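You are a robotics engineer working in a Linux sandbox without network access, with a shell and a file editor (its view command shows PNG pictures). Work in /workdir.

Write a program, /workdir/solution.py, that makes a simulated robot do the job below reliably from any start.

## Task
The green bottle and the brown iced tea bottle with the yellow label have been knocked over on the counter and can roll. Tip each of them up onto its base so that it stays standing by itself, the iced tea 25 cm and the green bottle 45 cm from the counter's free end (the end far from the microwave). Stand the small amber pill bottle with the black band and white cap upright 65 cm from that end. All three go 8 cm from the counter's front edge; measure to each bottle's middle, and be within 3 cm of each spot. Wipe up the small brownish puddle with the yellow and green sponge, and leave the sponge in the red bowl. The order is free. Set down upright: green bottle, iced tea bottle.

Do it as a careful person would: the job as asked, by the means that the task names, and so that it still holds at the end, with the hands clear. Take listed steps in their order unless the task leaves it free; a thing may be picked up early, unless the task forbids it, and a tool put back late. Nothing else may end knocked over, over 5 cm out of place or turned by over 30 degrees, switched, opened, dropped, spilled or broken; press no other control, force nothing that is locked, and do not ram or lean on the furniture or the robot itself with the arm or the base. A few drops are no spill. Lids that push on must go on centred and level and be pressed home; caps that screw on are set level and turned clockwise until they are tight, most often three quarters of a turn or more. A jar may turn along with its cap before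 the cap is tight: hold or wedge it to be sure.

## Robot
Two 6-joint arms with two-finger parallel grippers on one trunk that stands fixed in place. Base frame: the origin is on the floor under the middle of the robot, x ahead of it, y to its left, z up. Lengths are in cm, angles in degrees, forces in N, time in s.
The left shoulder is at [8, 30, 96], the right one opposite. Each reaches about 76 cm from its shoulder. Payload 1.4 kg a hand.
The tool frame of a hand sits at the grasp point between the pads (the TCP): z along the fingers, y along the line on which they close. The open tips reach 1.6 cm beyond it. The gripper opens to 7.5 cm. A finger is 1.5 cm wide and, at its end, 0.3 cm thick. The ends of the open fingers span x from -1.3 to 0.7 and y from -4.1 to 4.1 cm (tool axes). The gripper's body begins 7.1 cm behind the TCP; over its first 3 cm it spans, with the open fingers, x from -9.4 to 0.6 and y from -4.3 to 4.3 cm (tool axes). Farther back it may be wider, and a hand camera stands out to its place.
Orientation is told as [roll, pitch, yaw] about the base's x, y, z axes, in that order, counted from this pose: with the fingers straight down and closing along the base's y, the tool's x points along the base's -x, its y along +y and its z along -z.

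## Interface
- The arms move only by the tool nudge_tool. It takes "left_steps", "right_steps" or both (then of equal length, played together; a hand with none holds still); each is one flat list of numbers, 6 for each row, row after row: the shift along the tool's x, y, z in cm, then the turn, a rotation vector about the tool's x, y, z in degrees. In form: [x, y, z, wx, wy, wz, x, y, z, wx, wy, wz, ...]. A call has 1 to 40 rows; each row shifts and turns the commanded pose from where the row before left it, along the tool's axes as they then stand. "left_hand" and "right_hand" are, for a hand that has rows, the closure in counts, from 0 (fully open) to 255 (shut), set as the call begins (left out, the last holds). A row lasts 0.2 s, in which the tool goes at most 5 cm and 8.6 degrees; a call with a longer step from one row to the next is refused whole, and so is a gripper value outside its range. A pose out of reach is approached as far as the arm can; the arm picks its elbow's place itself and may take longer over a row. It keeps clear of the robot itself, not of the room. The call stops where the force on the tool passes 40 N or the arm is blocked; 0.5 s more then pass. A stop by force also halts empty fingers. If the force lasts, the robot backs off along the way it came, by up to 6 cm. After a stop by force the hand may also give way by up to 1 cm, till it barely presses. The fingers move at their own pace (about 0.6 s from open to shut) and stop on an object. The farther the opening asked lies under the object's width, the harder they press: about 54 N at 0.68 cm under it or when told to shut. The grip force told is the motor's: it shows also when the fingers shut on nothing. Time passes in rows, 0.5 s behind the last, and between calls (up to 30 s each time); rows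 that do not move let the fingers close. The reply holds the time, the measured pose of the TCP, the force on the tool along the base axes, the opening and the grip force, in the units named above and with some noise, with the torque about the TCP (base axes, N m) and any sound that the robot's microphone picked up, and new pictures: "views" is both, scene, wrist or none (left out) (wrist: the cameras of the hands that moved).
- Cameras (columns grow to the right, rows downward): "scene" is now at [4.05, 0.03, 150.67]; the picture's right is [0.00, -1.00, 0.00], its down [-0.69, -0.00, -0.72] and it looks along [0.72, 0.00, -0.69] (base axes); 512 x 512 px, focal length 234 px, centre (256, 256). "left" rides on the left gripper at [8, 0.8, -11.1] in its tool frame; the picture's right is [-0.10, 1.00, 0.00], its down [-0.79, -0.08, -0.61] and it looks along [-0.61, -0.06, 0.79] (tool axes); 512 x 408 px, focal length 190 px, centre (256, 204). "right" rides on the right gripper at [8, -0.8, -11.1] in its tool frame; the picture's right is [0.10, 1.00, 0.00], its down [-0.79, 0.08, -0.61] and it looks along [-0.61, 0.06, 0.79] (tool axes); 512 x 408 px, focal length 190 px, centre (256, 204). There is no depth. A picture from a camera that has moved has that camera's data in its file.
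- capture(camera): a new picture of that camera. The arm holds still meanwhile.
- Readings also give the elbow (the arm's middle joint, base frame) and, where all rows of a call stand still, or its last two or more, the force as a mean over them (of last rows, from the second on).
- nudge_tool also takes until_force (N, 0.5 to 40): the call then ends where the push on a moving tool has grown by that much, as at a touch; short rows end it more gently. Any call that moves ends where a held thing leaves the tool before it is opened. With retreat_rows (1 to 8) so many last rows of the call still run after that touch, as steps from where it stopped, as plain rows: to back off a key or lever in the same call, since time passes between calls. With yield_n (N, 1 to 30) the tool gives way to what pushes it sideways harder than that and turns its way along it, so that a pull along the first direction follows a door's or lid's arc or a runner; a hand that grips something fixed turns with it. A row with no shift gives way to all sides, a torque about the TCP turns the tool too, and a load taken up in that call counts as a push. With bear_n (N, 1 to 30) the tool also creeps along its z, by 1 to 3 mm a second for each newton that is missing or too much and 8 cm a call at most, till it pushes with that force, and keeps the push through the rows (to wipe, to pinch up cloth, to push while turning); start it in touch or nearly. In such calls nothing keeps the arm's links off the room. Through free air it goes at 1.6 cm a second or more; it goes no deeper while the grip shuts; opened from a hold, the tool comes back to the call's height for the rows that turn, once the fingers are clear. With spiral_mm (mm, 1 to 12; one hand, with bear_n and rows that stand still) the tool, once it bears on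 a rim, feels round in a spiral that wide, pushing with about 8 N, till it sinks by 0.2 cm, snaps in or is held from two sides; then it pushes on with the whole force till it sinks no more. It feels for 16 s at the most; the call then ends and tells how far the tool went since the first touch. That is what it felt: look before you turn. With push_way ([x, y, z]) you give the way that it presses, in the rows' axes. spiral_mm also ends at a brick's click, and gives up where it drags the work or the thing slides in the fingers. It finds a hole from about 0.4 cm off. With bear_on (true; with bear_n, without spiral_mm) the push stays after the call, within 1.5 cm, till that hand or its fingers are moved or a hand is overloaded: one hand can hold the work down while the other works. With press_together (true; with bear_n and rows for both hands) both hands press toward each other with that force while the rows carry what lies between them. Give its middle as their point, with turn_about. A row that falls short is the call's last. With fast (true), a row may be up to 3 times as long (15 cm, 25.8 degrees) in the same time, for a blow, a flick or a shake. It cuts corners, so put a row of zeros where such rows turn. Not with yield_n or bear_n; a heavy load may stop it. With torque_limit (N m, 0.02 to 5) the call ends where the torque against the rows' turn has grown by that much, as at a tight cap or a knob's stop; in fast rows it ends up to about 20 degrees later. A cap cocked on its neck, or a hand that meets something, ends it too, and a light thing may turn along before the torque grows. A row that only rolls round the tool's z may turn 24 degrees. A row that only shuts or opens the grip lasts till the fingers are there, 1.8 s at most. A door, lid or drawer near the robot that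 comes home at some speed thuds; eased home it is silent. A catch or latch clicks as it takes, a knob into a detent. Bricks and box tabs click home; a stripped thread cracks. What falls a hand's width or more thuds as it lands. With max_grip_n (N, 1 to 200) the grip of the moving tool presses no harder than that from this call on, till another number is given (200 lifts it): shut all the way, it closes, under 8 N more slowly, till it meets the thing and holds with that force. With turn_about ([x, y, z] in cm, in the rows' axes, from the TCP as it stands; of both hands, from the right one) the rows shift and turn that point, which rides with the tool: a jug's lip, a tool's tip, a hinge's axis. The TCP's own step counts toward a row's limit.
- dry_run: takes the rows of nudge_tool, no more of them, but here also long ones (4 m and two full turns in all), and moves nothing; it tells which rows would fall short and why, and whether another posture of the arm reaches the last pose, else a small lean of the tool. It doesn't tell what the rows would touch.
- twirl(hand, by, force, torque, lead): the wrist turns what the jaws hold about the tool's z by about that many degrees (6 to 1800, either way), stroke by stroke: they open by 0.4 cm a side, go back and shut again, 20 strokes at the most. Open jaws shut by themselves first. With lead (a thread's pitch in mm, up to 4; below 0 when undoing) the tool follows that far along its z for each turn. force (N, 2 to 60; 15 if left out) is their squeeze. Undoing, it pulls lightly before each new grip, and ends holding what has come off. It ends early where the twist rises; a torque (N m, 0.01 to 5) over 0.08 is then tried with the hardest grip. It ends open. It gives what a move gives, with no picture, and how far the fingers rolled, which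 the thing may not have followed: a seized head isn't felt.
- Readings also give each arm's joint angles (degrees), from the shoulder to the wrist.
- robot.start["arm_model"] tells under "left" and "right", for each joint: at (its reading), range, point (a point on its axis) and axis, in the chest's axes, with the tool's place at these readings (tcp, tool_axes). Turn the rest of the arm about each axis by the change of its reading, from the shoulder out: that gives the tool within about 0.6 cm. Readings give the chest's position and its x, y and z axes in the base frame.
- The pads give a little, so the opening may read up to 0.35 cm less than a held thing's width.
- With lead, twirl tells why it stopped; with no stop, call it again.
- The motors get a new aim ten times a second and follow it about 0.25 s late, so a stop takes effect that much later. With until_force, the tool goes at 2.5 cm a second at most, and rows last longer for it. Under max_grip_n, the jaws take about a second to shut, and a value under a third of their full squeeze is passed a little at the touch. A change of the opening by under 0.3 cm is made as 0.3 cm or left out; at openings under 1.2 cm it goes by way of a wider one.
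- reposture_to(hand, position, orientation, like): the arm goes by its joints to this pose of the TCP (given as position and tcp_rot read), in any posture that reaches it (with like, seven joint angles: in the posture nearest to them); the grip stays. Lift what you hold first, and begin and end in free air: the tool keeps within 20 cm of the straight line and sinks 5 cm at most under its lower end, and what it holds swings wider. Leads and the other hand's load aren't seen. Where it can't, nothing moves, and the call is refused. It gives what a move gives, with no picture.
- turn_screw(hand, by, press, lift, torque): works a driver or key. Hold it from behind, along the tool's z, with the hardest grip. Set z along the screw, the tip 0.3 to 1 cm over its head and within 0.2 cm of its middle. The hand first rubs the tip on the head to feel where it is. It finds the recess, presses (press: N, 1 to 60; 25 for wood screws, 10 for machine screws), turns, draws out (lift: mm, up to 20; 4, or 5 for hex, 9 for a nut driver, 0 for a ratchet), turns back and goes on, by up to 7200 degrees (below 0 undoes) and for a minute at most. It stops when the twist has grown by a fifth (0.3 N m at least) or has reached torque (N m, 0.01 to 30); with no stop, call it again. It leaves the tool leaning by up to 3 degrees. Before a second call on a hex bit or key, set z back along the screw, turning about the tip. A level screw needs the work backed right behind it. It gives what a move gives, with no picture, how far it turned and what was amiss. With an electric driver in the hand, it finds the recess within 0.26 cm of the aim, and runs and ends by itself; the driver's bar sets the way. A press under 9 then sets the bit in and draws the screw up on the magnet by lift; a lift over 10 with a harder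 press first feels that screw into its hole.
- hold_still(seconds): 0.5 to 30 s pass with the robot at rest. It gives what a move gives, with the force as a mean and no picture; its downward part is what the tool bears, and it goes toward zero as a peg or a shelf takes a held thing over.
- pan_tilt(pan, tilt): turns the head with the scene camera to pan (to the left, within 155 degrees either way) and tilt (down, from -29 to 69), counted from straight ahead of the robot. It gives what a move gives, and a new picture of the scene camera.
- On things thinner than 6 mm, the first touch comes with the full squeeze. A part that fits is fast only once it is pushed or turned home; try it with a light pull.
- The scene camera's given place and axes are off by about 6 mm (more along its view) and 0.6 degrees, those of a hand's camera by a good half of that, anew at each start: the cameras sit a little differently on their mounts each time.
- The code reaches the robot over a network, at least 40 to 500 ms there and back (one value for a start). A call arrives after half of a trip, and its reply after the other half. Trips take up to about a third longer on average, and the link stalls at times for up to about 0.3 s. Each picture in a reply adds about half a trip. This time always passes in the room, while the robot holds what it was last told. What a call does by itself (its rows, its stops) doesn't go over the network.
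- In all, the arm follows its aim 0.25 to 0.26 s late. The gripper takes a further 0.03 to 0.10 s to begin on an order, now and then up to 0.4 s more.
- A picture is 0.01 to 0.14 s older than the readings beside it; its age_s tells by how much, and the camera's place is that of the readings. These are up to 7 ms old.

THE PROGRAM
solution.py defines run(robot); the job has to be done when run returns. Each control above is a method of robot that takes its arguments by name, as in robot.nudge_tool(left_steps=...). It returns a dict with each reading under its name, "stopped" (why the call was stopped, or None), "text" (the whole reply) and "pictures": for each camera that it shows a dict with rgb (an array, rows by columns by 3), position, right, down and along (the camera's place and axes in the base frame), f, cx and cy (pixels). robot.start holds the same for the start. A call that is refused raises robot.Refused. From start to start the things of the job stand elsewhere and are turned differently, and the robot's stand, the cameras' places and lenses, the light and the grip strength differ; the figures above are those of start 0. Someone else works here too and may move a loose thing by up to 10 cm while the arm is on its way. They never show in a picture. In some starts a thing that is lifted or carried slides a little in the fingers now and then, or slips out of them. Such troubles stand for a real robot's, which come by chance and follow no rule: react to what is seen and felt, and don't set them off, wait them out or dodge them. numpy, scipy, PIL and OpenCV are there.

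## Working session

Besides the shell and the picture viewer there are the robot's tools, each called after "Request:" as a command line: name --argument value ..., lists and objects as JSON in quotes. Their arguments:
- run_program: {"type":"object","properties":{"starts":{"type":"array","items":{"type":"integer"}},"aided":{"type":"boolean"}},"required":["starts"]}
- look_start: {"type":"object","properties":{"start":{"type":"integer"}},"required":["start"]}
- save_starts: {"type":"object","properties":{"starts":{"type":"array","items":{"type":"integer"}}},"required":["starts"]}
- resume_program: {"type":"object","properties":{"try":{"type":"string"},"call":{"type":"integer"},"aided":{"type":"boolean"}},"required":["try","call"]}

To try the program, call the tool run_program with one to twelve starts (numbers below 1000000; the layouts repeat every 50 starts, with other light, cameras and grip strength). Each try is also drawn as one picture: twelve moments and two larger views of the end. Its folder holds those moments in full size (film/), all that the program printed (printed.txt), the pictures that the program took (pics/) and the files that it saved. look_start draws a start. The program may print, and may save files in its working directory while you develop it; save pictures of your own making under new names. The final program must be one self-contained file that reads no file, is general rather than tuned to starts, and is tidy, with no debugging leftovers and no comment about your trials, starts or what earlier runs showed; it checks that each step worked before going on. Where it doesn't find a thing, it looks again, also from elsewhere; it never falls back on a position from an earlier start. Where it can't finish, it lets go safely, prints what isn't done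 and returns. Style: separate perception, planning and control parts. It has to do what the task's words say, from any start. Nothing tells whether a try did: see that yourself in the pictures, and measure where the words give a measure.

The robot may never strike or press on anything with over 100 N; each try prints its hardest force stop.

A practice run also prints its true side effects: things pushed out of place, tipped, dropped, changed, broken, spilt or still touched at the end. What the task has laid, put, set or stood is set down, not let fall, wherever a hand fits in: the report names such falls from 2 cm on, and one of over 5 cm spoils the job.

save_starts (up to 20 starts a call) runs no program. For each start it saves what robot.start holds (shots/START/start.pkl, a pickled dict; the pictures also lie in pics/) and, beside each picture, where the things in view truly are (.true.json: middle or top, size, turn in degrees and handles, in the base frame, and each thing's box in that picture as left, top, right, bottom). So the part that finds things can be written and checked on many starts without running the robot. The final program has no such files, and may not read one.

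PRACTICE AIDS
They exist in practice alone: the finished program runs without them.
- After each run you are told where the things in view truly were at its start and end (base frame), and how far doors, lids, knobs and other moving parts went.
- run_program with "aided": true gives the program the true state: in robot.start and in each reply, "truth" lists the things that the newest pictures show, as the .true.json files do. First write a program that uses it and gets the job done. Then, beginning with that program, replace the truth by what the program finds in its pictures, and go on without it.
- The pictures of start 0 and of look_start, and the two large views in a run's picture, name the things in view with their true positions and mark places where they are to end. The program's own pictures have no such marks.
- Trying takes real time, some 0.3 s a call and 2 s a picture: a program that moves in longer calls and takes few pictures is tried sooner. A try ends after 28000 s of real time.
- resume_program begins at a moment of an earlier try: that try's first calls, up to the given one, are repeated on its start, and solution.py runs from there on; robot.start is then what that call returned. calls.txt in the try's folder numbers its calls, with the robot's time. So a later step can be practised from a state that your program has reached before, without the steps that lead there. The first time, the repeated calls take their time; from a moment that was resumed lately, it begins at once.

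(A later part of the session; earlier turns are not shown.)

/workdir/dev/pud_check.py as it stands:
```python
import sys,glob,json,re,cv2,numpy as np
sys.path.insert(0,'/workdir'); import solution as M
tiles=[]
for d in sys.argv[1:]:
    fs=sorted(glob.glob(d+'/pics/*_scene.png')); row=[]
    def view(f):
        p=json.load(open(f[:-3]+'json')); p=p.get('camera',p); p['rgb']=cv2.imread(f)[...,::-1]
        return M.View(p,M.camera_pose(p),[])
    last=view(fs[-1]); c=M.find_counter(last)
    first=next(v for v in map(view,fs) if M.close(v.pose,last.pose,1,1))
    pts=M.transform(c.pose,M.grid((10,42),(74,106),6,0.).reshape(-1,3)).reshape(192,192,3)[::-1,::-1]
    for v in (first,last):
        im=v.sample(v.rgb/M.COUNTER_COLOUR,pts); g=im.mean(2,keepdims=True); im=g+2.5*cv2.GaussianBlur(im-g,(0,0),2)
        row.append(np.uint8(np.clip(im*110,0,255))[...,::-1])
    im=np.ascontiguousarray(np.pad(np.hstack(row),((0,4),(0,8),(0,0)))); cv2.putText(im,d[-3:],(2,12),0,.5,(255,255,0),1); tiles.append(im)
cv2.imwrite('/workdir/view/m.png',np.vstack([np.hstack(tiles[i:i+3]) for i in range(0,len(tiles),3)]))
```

View /workdir/view/m.png

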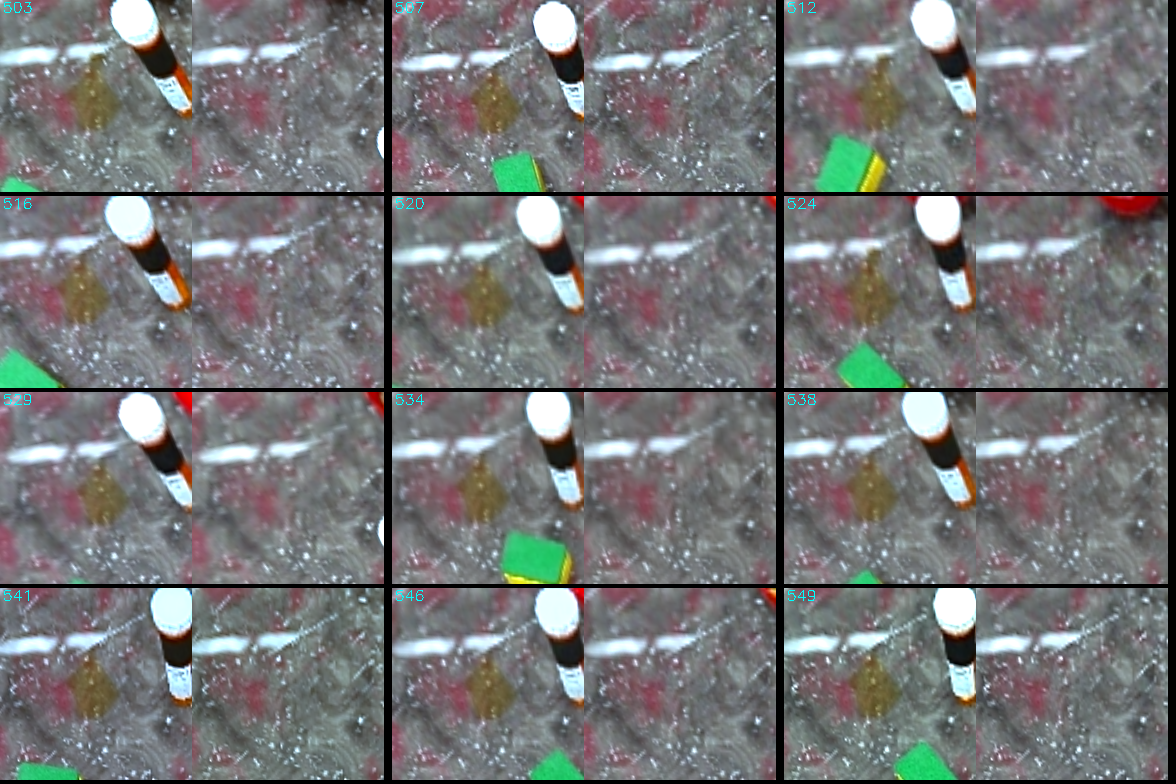

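Request:
run_program --starts '[605,615,621,622,627,632,637,639,642,644,645,647]'

```text
start 605: the program ran to its end; ended at 472 s after 157 calls; force stops 0; side effects: none; picture: runs/023_start605/film.png
truly, at the start (base frame, cm): pill bottle middle [57.5, 25.0, 98.6], turned 0.0 degrees; counter top top [68.5, 17.0, 92.5], turned 0.0 degrees; green bottle middle [54.7, -3.4, 95.2], turned -88.0 degrees; iced tea bottle middle [44.2, -22.1, 95.8], turned -87.0 degrees; sponge middle [41.1, 37.6, 94.1]; red bowl middle [79.9, 18.6, 95.5], turned -54.0 degrees; lid middle [34.5, -22.6, 95.8], turned -87.0 degrees; pill bottle cap middle [57.5, 25.0, 104.4], turned 0.0 degrees; second counter drawer middle [55.3, 43.0, 77.3], slid to 0.0 (shut 0.0, open 40.0); green bottle cap middle [47.6, -3.4, 95.2], turned -88.0 degrees
truly, at the end (base frame, cm): pill bottle middle [40.6, 14.7, 98.6], turned 0.0 degrees; counter top top [68.5, 17.0, 92.5], turned 0.0 degrees; green bottle middle [41.4, -5.0, 99.9], turned 143.0 degrees; iced tea bottle middle [41.4, -24.8, 102.6], turned 128.0 degrees; sponge middle [79.6, 18.3, 96.5]; red bowl middle [79.9, 18.6, 95.5], turned -54.0 degrees
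truly, parts that move: second counter drawer slides from 0 (shut) to 400 (open) mm: 0 at the start, 0 to 0 on the way, 0 at the end; top counter drawer slides from 0 (shut) to 400 (open) mm: 0 at the start, 0 to 0 on the way, 0 at the end; middle counter drawer slides from 0 (shut) to 400 (open) mm: 0 at the start, 0 to 0 on the way, 0 at the end
The job is done.

start 615: the program ran to its end; ended at 466 s after 171 calls; force stops 0; side effects: none; picture: runs/023_start615/film.png
truly, at the start (base frame, cm): pill bottle middle [57.5, 25.0, 98.6], turned 0.0 degrees; counter top top [68.5, 17.0, 92.5], turned 0.0 degrees; green bottle middle [54.7, -3.4, 95.2], turned -88.0 degrees; iced tea bottle middle [44.2, -22.1, 95.8], turned -87.0 degrees; sponge middle [40.3, 47.3, 94.1]; red bowl middle [72.2, 23.9, 95.5], turned 41.0 degrees; pill bottle cap middle [57.5, 25.0, 104.4], turned 0.0 degrees; lid middle [34.5, -22.6, 95.8], turned -87.0 degrees; second counter drawer middle [55.3, 43.0, 77.3], slid to 0.0 (shut 0.0, open 40.0); green bottle cap middle [47.6, -3.4, 95.2], turned -88.0 degrees
truly, at the end (base frame, cm): pill bottle middle [40.8, 14.2, 98.6], turned 0.0 degrees; counter top top [68.5, 17.0, 92.5], turned 0.0 degrees; green bottle middle [41.3, -5.6, 99.9], turned 146.0 degrees; iced tea bottle middle [40.7, -26.3, 102.6], turned -152.0 degrees; sponge middle [72.2, 23.7, 96.4]; red bowl middle [72.1, 23.9, 95.5], turned 42.0 degrees
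truly, parts that move: second counter drawer slides from 0 (shut) to 400 (open) mm: 0 at the start, 0 to 0 on the way, 0 at the end; top counter drawer slides from 0 (shut) to 400 (open) mm: 0 at the start, 0 to 0 on the way, 0 at the end; middle counter drawer slides from 0 (shut) to 400 (open) mm: 0 at the start, 0 to 0 on the way, 0 at the end
The job is done.

start 621: the program ran to its end; ended at 447 s after 156 calls; force stops 0; side effects: none; picture: runs/023_start621/film.png
truly, at the start (base frame, cm): pill bottle middle [52.5, 30.0, 98.6], turned 0.0 degrees; counter top top [63.5, 22.0, 92.5], turned 0.0 degrees; green bottle middle [49.7, 1.6, 95.2], turned -88.0 degrees; iced tea bottle middle [39.2, -17.1, 95.8], turned -87.0 degrees; sponge middle [42.1, 41.3, 94.1]; red bowl middle [70.3, 39.9, 95.5], turned 32.0 degrees; pill bottle cap middle [52.5, 30.0, 104.4], turned 0.0 degrees; lid middle [29.5, -17.6, 95.8], turned -87.0 degrees; green bottle cap middle [42.6, 1.6, 95.2], turned -88.0 degrees; second counter drawer middle [50.3, 48.0, 77.3], slid to 0.0 (shut 0.0, open 40.0)
truly, at the end (base frame, cm): pill bottle middle [37.0, 19.9, 98.6], turned -30.0 degrees; counter top top [63.5, 22.0, 92.5], turned 0.0 degrees; green bottle middle [36.5, -0.3, 99.9], turned 62.0 degrees; iced tea bottle middle [36.2, -20.9, 102.6], turned -146.0 degrees; sponge middle [70.4, 39.9, 96.4]; red bowl middle [70.3, 39.9, 95.5], turned 32.0 degrees
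truly, parts that move: second counter drawer slides from 0 (shut) to 400 (open) mm: 0 at the start, 0 to 0 on the way, 0 at the end; top counter drawer slides from 0 (shut) to 400 (open) mm: 0 at the start, 0 to 0 on the way, 0 at the end; middle counter drawer slides from 0 (shut) to 400 (open) mm: 0 at the start, 0 to 0 on the way, 0 at the end
The job is done.

start 622: the program ran to its end; ended at 469 s after 153 calls; force stops 0; side effects: none; picture: runs/023_start622/film.png
truly, at the start (base frame, cm): pill bottle middle [57.5, 25.0, 98.6], turned 0.0 degrees; counter top top [68.5, 17.0, 92.5], turned 0.0 degrees; green bottle middle [54.7, -3.4, 95.2], turned -88.0 degrees; iced tea bottle middle [44.2, -22.1, 95.8], turned -87.0 degrees; sponge middle [41.8, 44.3, 94.1]; red bowl middle [80.4, 28.1, 95.5], turned -96.0 degrees; lid middle [34.5, -22.6, 95.8], turned -87.0 degrees; pill bottle cap middle [57.5, 25.0, 104.4], turned 0.0 degrees; second counter drawer middle [55.3, 43.0, 77.3], slid to 0.0 (shut 0.0, open 40.0); green bottle cap middle [47.6, -3.4, 95.2], turned -88.0 degrees
truly, at the end (base frame, cm): pill bottle middle [40.7, 14.5, 98.6], turned 1.0 degrees; counter top top [68.5, 17.0, 92.5], turned 0.0 degrees; green bottle middle [41.4, -5.1, 99.9], turned 148.0 degrees; iced tea bottle middle [41.5, -24.8, 102.6], turned 134.0 degrees; sponge middle [79.7, 28.2, 96.7]; red bowl middle [80.4, 28.1, 95.5], turned -97.0 degrees
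truly, parts that move: second counter drawer slides from 0 (shut) to 400 (open) mm: 0 at the start, 0 to 0 on the way, 0 at the end; top counter drawer slides from 0 (shut) to 400 (open) mm: 0 at the start, 0 to 0 on the way, 0 at the end; middle counter drawer slides from 0 (shut) to 400 (open) mm: 0 at the start, 0 to 0 on the way, 0 at the end
The job is done.

start 627: the program ran to its end; ended at 455 s after 153 calls; force stops 0; side effects: none; picture: runs/023_start627/film.png
truly, at the start (base frame, cm): pill bottle middle [52.5, 30.0, 98.6], turned 0.0 degrees; counter top top [63.5, 22.0, 92.5], turned 0.0 degrees; green bottle middle [49.7, 1.6, 95.2], turned -88.0 degrees; iced tea bottle middle [39.2, -17.1, 95.8], turned -87.0 degrees; sponge middle [36.0, 54.2, 94.1]; red bowl middle [68.6, 20.0, 95.5], turned -153.0 degrees; pill bottle cap middle [52.5, 30.0, 104.4], turned 0.0 degrees; lid middle [29.5, -17.6, 95.8], turned -87.0 degrees; green bottle cap middle [42.6, 1.6, 95.2], turned -88.0 degrees; second counter drawer middle [50.3, 48.0, 77.3], slid to 0.0 (shut 0.0, open 40.0)
truly, at the end (base frame, cm): pill bottle middle [36.3, 20.0, 98.6], turned -133.0 degrees; counter top top [63.5, 22.0, 92.5], turned 0.0 degrees; green bottle middle [36.4, -0.1, 99.9], turned 67.0 degrees; iced tea bottle middle [36.5, -19.4, 102.6], turned 145.0 degrees; sponge middle [68.6, 19.9, 96.4]; red bowl middle [68.5, 20.0, 95.5], turned -152.0 degrees
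truly, parts that move: second counter drawer slides from 0 (shut) to 400 (open) mm: 0 at the start, 0 to 0 on the way, 0 at the end; top counter drawer slides from 0 (shut) to 400 (open) mm: 0 at the start, 0 to 0 on the way, 0 at the end; middle counter drawer slides from 0 (shut) to 400 (open) mm: 0 at the start, 0 to 0 on the way, 0 at the end
The job is done.

start 632: the program ran to its end; ended at 489 s after 149 calls; force stops 0; side effects: none; picture: runs/023_start632/film.png
truly, at the start (base frame, cm): pill bottle middle [52.5, 10.0, 98.6], turned 0.0 degrees; counter top top [63.5, 2.0, 92.5], turned 0.0 degrees; green bottle middle [49.7, -18.4, 95.2], turned -88.0 degrees; iced tea bottle middle [39.2, -37.1, 95.8], turned -87.0 degrees; sponge middle [33.9, 22.0, 94.1]; red bowl middle [76.2, 9.7, 95.5], turned 124.0 degrees; lid middle [29.5, -37.6, 95.8], turned -87.0 degrees; pill bottle cap middle [52.5, 10.0, 104.4], turned 0.0 degrees; second counter drawer middle [50.3, 28.0, 77.3], slid to 0.0 (shut 0.0, open 40.0); green bottle cap middle [42.6, -18.4, 95.2], turned -88.0 degrees; top counter drawer middle [50.3, -32.0, 77.3], slid to 0.0 (shut 0.0, open 40.0)
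truly, at the end (base frame, cm): pill bottle middle [36.1, -0.6, 98.6], turned -104.0 degrees; counter top top [63.5, 2.0, 92.5], turned 0.0 degrees; green bottle middle [36.6, -20.5, 99.9], turned 140.0 degrees; iced tea bottle middle [36.1, -41.0, 102.6], turned -180.0 degrees; sponge middle [76.0, 9.8, 96.4]; red bowl middle [76.2, 9.7, 95.5], turned 124.0 degrees; lid middle [36.1, -41.0, 112.4], turned -180.0 degrees
truly, parts that move: second counter drawer slides from 0 (shut) to 400 (open) mm: 0 at the start, 0 to 0 on the way, 0 at the end; top counter drawer slides from 0 (shut) to 400 (open) mm: 0 at the start, 0 to 0 on the way, 0 at the end; soup can ring pull turns from 0 (shut) to 90 (open) degrees: -0 at the start, -0 to -0 on the way, -0 at the end; middle counter drawer slides from 0 (shut) to 400 (open) mm: 0 at the start, 0 to 0 on the way, 0 at the end
The job is done.

start 637: the program ran to its end; ended at 440 s after 154 calls; force stops 0; side effects: none; picture: runs/023_start637/film.png
truly, at the start (base frame, cm): pill bottle middle [57.5, 5.0, 98.6], turned 0.0 degrees; counter top top [68.5, -3.0, 92.5], turned 0.0 degrees; green bottle middle [54.7, -23.4, 95.2], turned -88.0 degrees; iced tea bottle middle [44.2, -42.1, 95.8], turned -87.0 degrees; sponge middle [37.8, 7.9, 94.1]; red bowl middle [78.0, -3.6, 95.5], turned 127.0 degrees; lid middle [34.5, -42.6, 95.8], turned -87.0 degrees; green bottle cap middle [47.6, -23.4, 95.2], turned -88.0 degrees; second counter drawer middle [55.3, 23.0, 77.3], slid to 0.0 (shut 0.0, open 40.0); pill bottle cap middle [57.5, 5.0, 104.4], turned 0.0 degrees; top counter drawer middle [55.3, -37.0, 77.3], slid to 0.0 (shut 0.0, open 40.0)
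truly, at the end (base frame, cm): pill bottle middle [41.3, -5.3, 98.6], turned 66.0 degrees; counter top top [68.5, -3.0, 92.5], turned 0.0 degrees; green bottle middle [41.8, -25.0, 99.9], turned 126.0 degrees; iced tea bottle middle [41.2, -45.7, 102.6], turned -171.0 degrees; sponge middle [76.7, -4.4, 96.9]; red bowl middle [78.0, -3.6, 95.5], turned 127.0 degrees; lid middle [41.2, -45.7, 112.4], turned -171.0 degrees
truly, parts that move: second counter drawer slides from 0 (shut) to 400 (open) mm: 0 at the start, 0 to 0 on the way, 0 at the end; top counter drawer slides from 0 (shut) to 400 (open) mm: 0 at the start, 0 to 0 on the way, 0 at the end; soup can ring pull turns from 0 (shut) to 90 (open) degrees: -0 at the start, -0 to -0 on the way, -0 at the end; middle counter drawer slides from 0 (shut) to 400 (open) mm: 0 at the start, 0 to 0 on the way, 0 at the end
The job is done.

start 639: the program ran to its end; ended at 455 s after 162 calls; force stops 0; side effects: none; picture: runs/023_start639/film.png
truly, at the start (base frame, cm): pill bottle middle [57.5, 25.0, 98.6], turned 0.0 degrees; counter top top [68.5, 17.0, 92.5], turned 0.0 degrees; green bottle middle [54.7, -3.4, 95.2], turned -88.0 degrees; iced tea bottle middle [44.2, -22.1, 95.8], turned -87.0 degrees; sponge middle [37.3, 39.1, 94.1]; red bowl middle [80.1, 18.8, 95.5], turned -114.0 degrees; pill bottle cap middle [57.5, 25.0, 104.4], turned 0.0 degrees; lid middle [34.5, -22.6, 95.8], turned -87.0 degrees; second counter drawer middle [55.3, 43.0, 77.3], slid to 0.0 (shut 0.0, open 40.0); green bottle cap middle [47.6, -3.4, 95.2], turned -88.0 degrees
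truly, at the end (base frame, cm): pill bottle middle [41.2, 15.0, 98.6], turned 4.0 degrees; counter top top [68.5, 17.0, 92.5], turned 0.0 degrees; green bottle middle [41.4, -4.9, 99.9], turned 150.0 degrees; iced tea bottle middle [41.3, -25.3, 102.6], turned 132.0 degrees; sponge middle [78.3, 19.1, 96.9]; red bowl middle [80.1, 18.8, 95.5], turned -114.0 degrees
truly, parts that move: second counter drawer slides from 0 (shut) to 400 (open) mm: 0 at the start, 0 to 0 on the way, 0 at the end; top counter drawer slides from 0 (shut) to 400 (open) mm: 0 at the start, 0 to 0 on the way, 0 at the end; middle counter drawer slides from 0 (shut) to 400 (open) mm: 0 at the start, 0 to 0 on the way, 0 at the end
The job is done.

start 642: the program ran to its end; ended at 429 s after 150 calls; force stops 0; side effects: none; picture: runs/023_start642/film.png
truly, at the start (base frame, cm): pill bottle middle [57.5, 20.0, 98.6], turned 0.0 degrees; counter top top [68.5, 12.0, 92.5], turned 0.0 degrees; green bottle middle [54.7, -8.4, 95.2], turned -88.0 degrees; iced tea bottle middle [44.2, -27.1, 95.8], turned -87.0 degrees; sponge middle [39.6, 44.5, 94.1]; red bowl middle [81.4, 23.0, 95.5], turned -141.0 degrees; lid middle [34.5, -27.6, 95.8], turned -87.0 degrees; pill bottle cap middle [57.5, 20.0, 104.4], turned 0.0 degrees; second counter drawer middle [55.3, 38.0, 77.3], slid to 0.0 (shut 0.0, open 40.0); green bottle cap middle [47.6, -8.4, 95.2], turned -88.0 degrees
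truly, at the end (base frame, cm): pill bottle middle [41.0, 9.5, 98.6], turned 3.0 degrees; counter top top [68.5, 12.0, 92.5], turned 0.0 degrees; green bottle middle [41.4, -9.7, 99.9], turned 143.0 degrees; iced tea bottle middle [41.4, -30.6, 102.6], turned -152.0 degrees; sponge middle [81.5, 23.0, 96.3]; red bowl middle [81.4, 23.0, 95.5], turned -140.0 degrees; lid middle [41.4, -30.6, 112.4], turned -152.0 degrees
truly, parts that move: second counter drawer slides from 0 (shut) to 400 (open) mm: 0 at the start, 0 to 0 on the way, 0 at the end; top counter drawer slides from 0 (shut) to 400 (open) mm: 0 at the start, 0 to 0 on the way, 0 at the end; middle counter drawer slides from 0 (shut) to 400 (open) mm: 0 at the start, 0 to 0 on the way, 0 at the end
The job is done.

start 644: the program ran to its end; ended at 616 s after 190 calls; force stops 0; side effects: none; picture: runs/023_start644/film.png
truly, at the start (base frame, cm): pill bottle middle [57.5, 15.0, 98.6], turned 0.0 degrees; counter top top [68.5, 7.0, 92.5], turned 0.0 degrees; green bottle middle [54.7, -13.4, 95.2], turned -88.0 degrees; iced tea bottle middle [44.2, -32.1, 95.8], turned -87.0 degrees; sponge middle [42.2, 39.0, 94.1]; red bowl middle [70.5, 12.7, 95.5], turned -156.0 degrees; lid middle [34.5, -32.6, 95.8], turned -87.0 degrees; pill bottle cap middle [57.5, 15.0, 104.4], turned 0.0 degrees; second counter drawer middle [55.3, 33.0, 77.3], slid to 0.0 (shut 0.0, open 40.0); green bottle cap middle [47.6, -13.4, 95.2], turned -88.0 degrees; top counter drawer middle [55.3, -27.0, 77.3], slid to 0.0 (shut 0.0, open 40.0)
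truly, at the end (base frame, cm): pill bottle middle [41.2, 4.4, 98.6], turned 26.0 degrees; counter top top [68.5, 7.0, 92.5], turned 0.0 degrees; green bottle middle [41.6, -14.8, 99.9], turned 137.0 degrees; iced tea bottle middle [41.6, -35.0, 102.6], turned -149.0 degrees; sponge middle [70.9, 12.7, 96.5]; red bowl middle [70.5, 12.7, 95.5], turned -155.0 degrees; lid middle [41.6, -35.0, 112.4], turned -149.0 degrees
truly, parts that move: second counter drawer slides from 0 (shut) to 400 (open) mm: 0 at the start, 0 to 0 on the way, 0 at the end; top counter drawer slides from 0 (shut) to 400 (open) mm: 0 at the start, 0 to 0 on the way, 0 at the end; middle counter drawer slides from 0 (shut) to 400 (open) mm: 0 at the start, 0 to 0 on the way, 0 at the end
Starting over with the sponge: the left hand did not arrive
The job is done.

start 645: the program ran to its end; ended at 565 s after 183 calls; force stops 0; side effects: none; picture: runs/023_start645/film.png
truly, at the start (base frame, cm): pill bottle middle [57.5, 25.0, 98.6], turned 0.0 degrees; counter top top [68.5, 17.0, 92.5], turned 0.0 degrees; green bottle middle [54.7, -3.4, 95.2], turned -88.0 degrees; iced tea bottle middle [44.2, -22.1, 95.8], turned -87.0 degrees; sponge middle [37.1, 28.7, 94.1]; red bowl middle [70.0, 28.6, 95.5], turned -91.0 degrees; lid middle [34.5, -22.6, 95.8], turned -87.0 degrees; pill bottle cap middle [57.5, 25.0, 104.4], turned 0.0 degrees; second counter drawer middle [55.3, 43.0, 77.3], slid to 0.0 (shut 0.0, open 40.0); green bottle cap middle [47.6, -3.4, 95.2], turned -88.0 degrees
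truly, at the end (base frame, cm): pill bottle middle [41.2, 15.5, 98.6], turned -26.0 degrees; counter top top [68.5, 17.0, 92.5], turned 0.0 degrees; green bottle middle [41.6, -4.5, 99.9], turned 144.0 degrees; iced tea bottle middle [41.6, -25.5, 102.6], turned -149.0 degrees; sponge middle [70.0, 28.6, 96.3]; red bowl middle [70.0, 28.6, 95.5], turned -91.0 degrees
truly, parts that move: second counter drawer slides from 0 (shut) to 400 (open) mm: 0 at the start, 0 to 0 on the way, 0 at the end; top counter drawer slides from 0 (shut) to 400 (open) mm: 0 at the start, 0 to 0 on the way, 0 at the end; middle counter drawer slides from 0 (shut) to 400 (open) mm: 0 at the start, 0 to 0 on the way, 0 at the end
Starting over with the sponge: the left hand did not arrive
The job is done.

start 647: the program ran to its end; ended at 539 s after 205 calls; force stops 0; side effects: none; picture: runs/023_start647/film.png
truly, at the start (base frame, cm): pill bottle middle [57.5, 5.0, 98.6], turned 0.0 degrees; counter top top [68.5, -3.0, 92.5], turned 0.0 degrees; green bottle middle [54.7, -23.4, 95.2], turned -88.0 degrees; iced tea bottle middle [44.2, -42.1, 95.8], turned -87.0 degrees; sponge middle [38.6, 32.0, 94.1]; red bowl middle [73.7, 6.8, 95.5], turned -138.0 degrees; lid middle [34.5, -42.6, 95.8], turned -87.0 degrees; green bottle cap middle [47.6, -23.4, 95.2], turned -88.0 degrees; second counter drawer middle [55.3, 23.0, 77.3], slid to 0.0 (shut 0.0, open 40.0); pill bottle cap middle [57.5, 5.0, 104.4], turned 0.0 degrees; top counter drawer middle [55.3, -37.0, 77.3], slid to 0.0 (shut 0.0, open 40.0)
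truly, at the end (base frame, cm): pill bottle middle [41.1, -4.1, 98.6], turned 5.0 degrees; counter top top [68.5, -3.0, 92.5], turned 0.0 degrees; green bottle middle [41.7, -24.0, 99.9], turned 125.0 degrees; iced tea bottle middle [41.8, -44.7, 102.6], turned 178.0 degrees; sponge middle [72.2, 6.8, 96.9]; red bowl middle [73.7, 6.8, 95.5], turned -138.0 degrees; lid middle [41.8, -44.7, 112.4], turned 178.0 degrees
truly, parts that move: second counter drawer slides from 0 (shut) to 400 (open) mm: 0 at the start, 0 to 0 on the way, 0 at the end; top counter drawer slides from 0 (shut) to 400 (open) mm: 0 at the start, 0 to 0 on the way, 0 at the end; soup can ring pull turns from 0 (shut) to 90 (open) degrees: -0 at the start, -0 to -0 on the way, -0 at the end
The job is done.
```

```bash
cd /workdir && cmp solution.py old/solution_022.py && echo same && python3 dev/pud_check.py runs/023* && ls -la view/m.png && grep -nE "open\(|pickle|imwrite|\.save\(|truth|np\.load" solution.py | head
```

```text
same
-rw-r--r-- 1 agent agent 1525260 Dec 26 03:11 view/m.png
```

```bash
cd /workdir && ls -d runs/023* runs/022* && for d in runs/023* runs/022*; do echo "== $d"; cat $d/printed.txt; done
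```

```text
runs/022_start503
runs/022_start507
runs/022_start512
runs/022_start516
runs/022_start520
runs/022_start524
runs/022_start529
runs/022_start534
runs/022_start538
runs/022_start541
runs/022_start546
runs/022_start549
runs/023_start605
runs/023_start615
runs/023_start621
runs/023_start622
runs/023_start627
runs/023_start632
runs/023_start637
runs/023_start639
runs/023_start642
runs/023_start644
runs/023_start645
runs/023_start647
== runs/023_start605
The job is done.
== runs/023_start615
The job is done.
== runs/023_start621
The job is done.
== runs/023_start622
The job is done.
== runs/023_start627
The job is done.
== runs/023_start632
The job is done.
== runs/023_start637
The job is done.
== runs/023_start639
The job is done.
== runs/023_start642
The job is done.
== runs/023_start644
Starting over with the sponge: the left hand did not arrive
The job is done.
== runs/023_start645
Starting over with the sponge: the left hand did not arrive
The job is done.
== runs/023_start647
The job is done.
== runs/022_start503
The job is done.
== runs/022_start507
The job is done.
== runs/022_start512
The job is done.
== runs/022_start516
The job is done.
== runs/022_start520
The job is done.
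== runs/022_start524
The job is done.
== runs/022_start529
The job is done.
== runs/022_start534
The job is done.
== runs/022_start538
The job is done.
== runs/022_start541
The job is done.
== runs/022_start546
The job is done.
== runs/022_start549
Starting over with the iced tea bottle: the iced tea bottle has slid in the fingers
Starting over with the sponge: the sponge cannot get to its place in this grip
The job is done.
```

View /workdir/view/m.png

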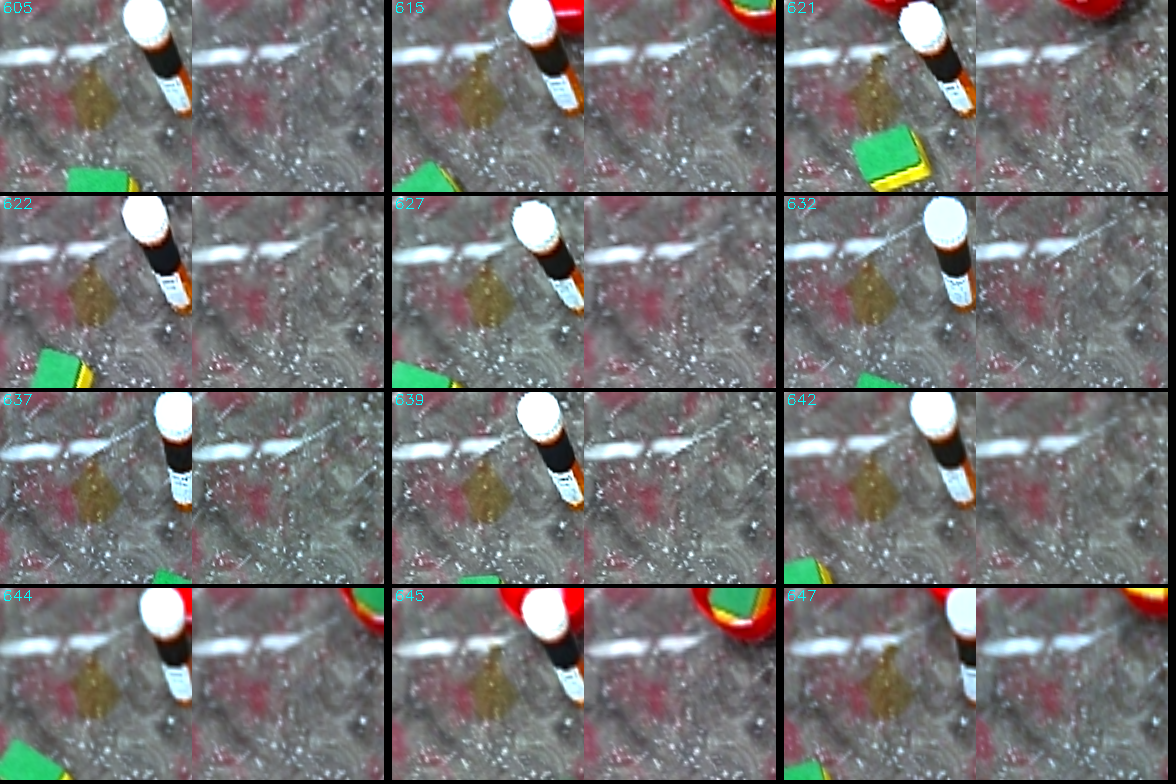

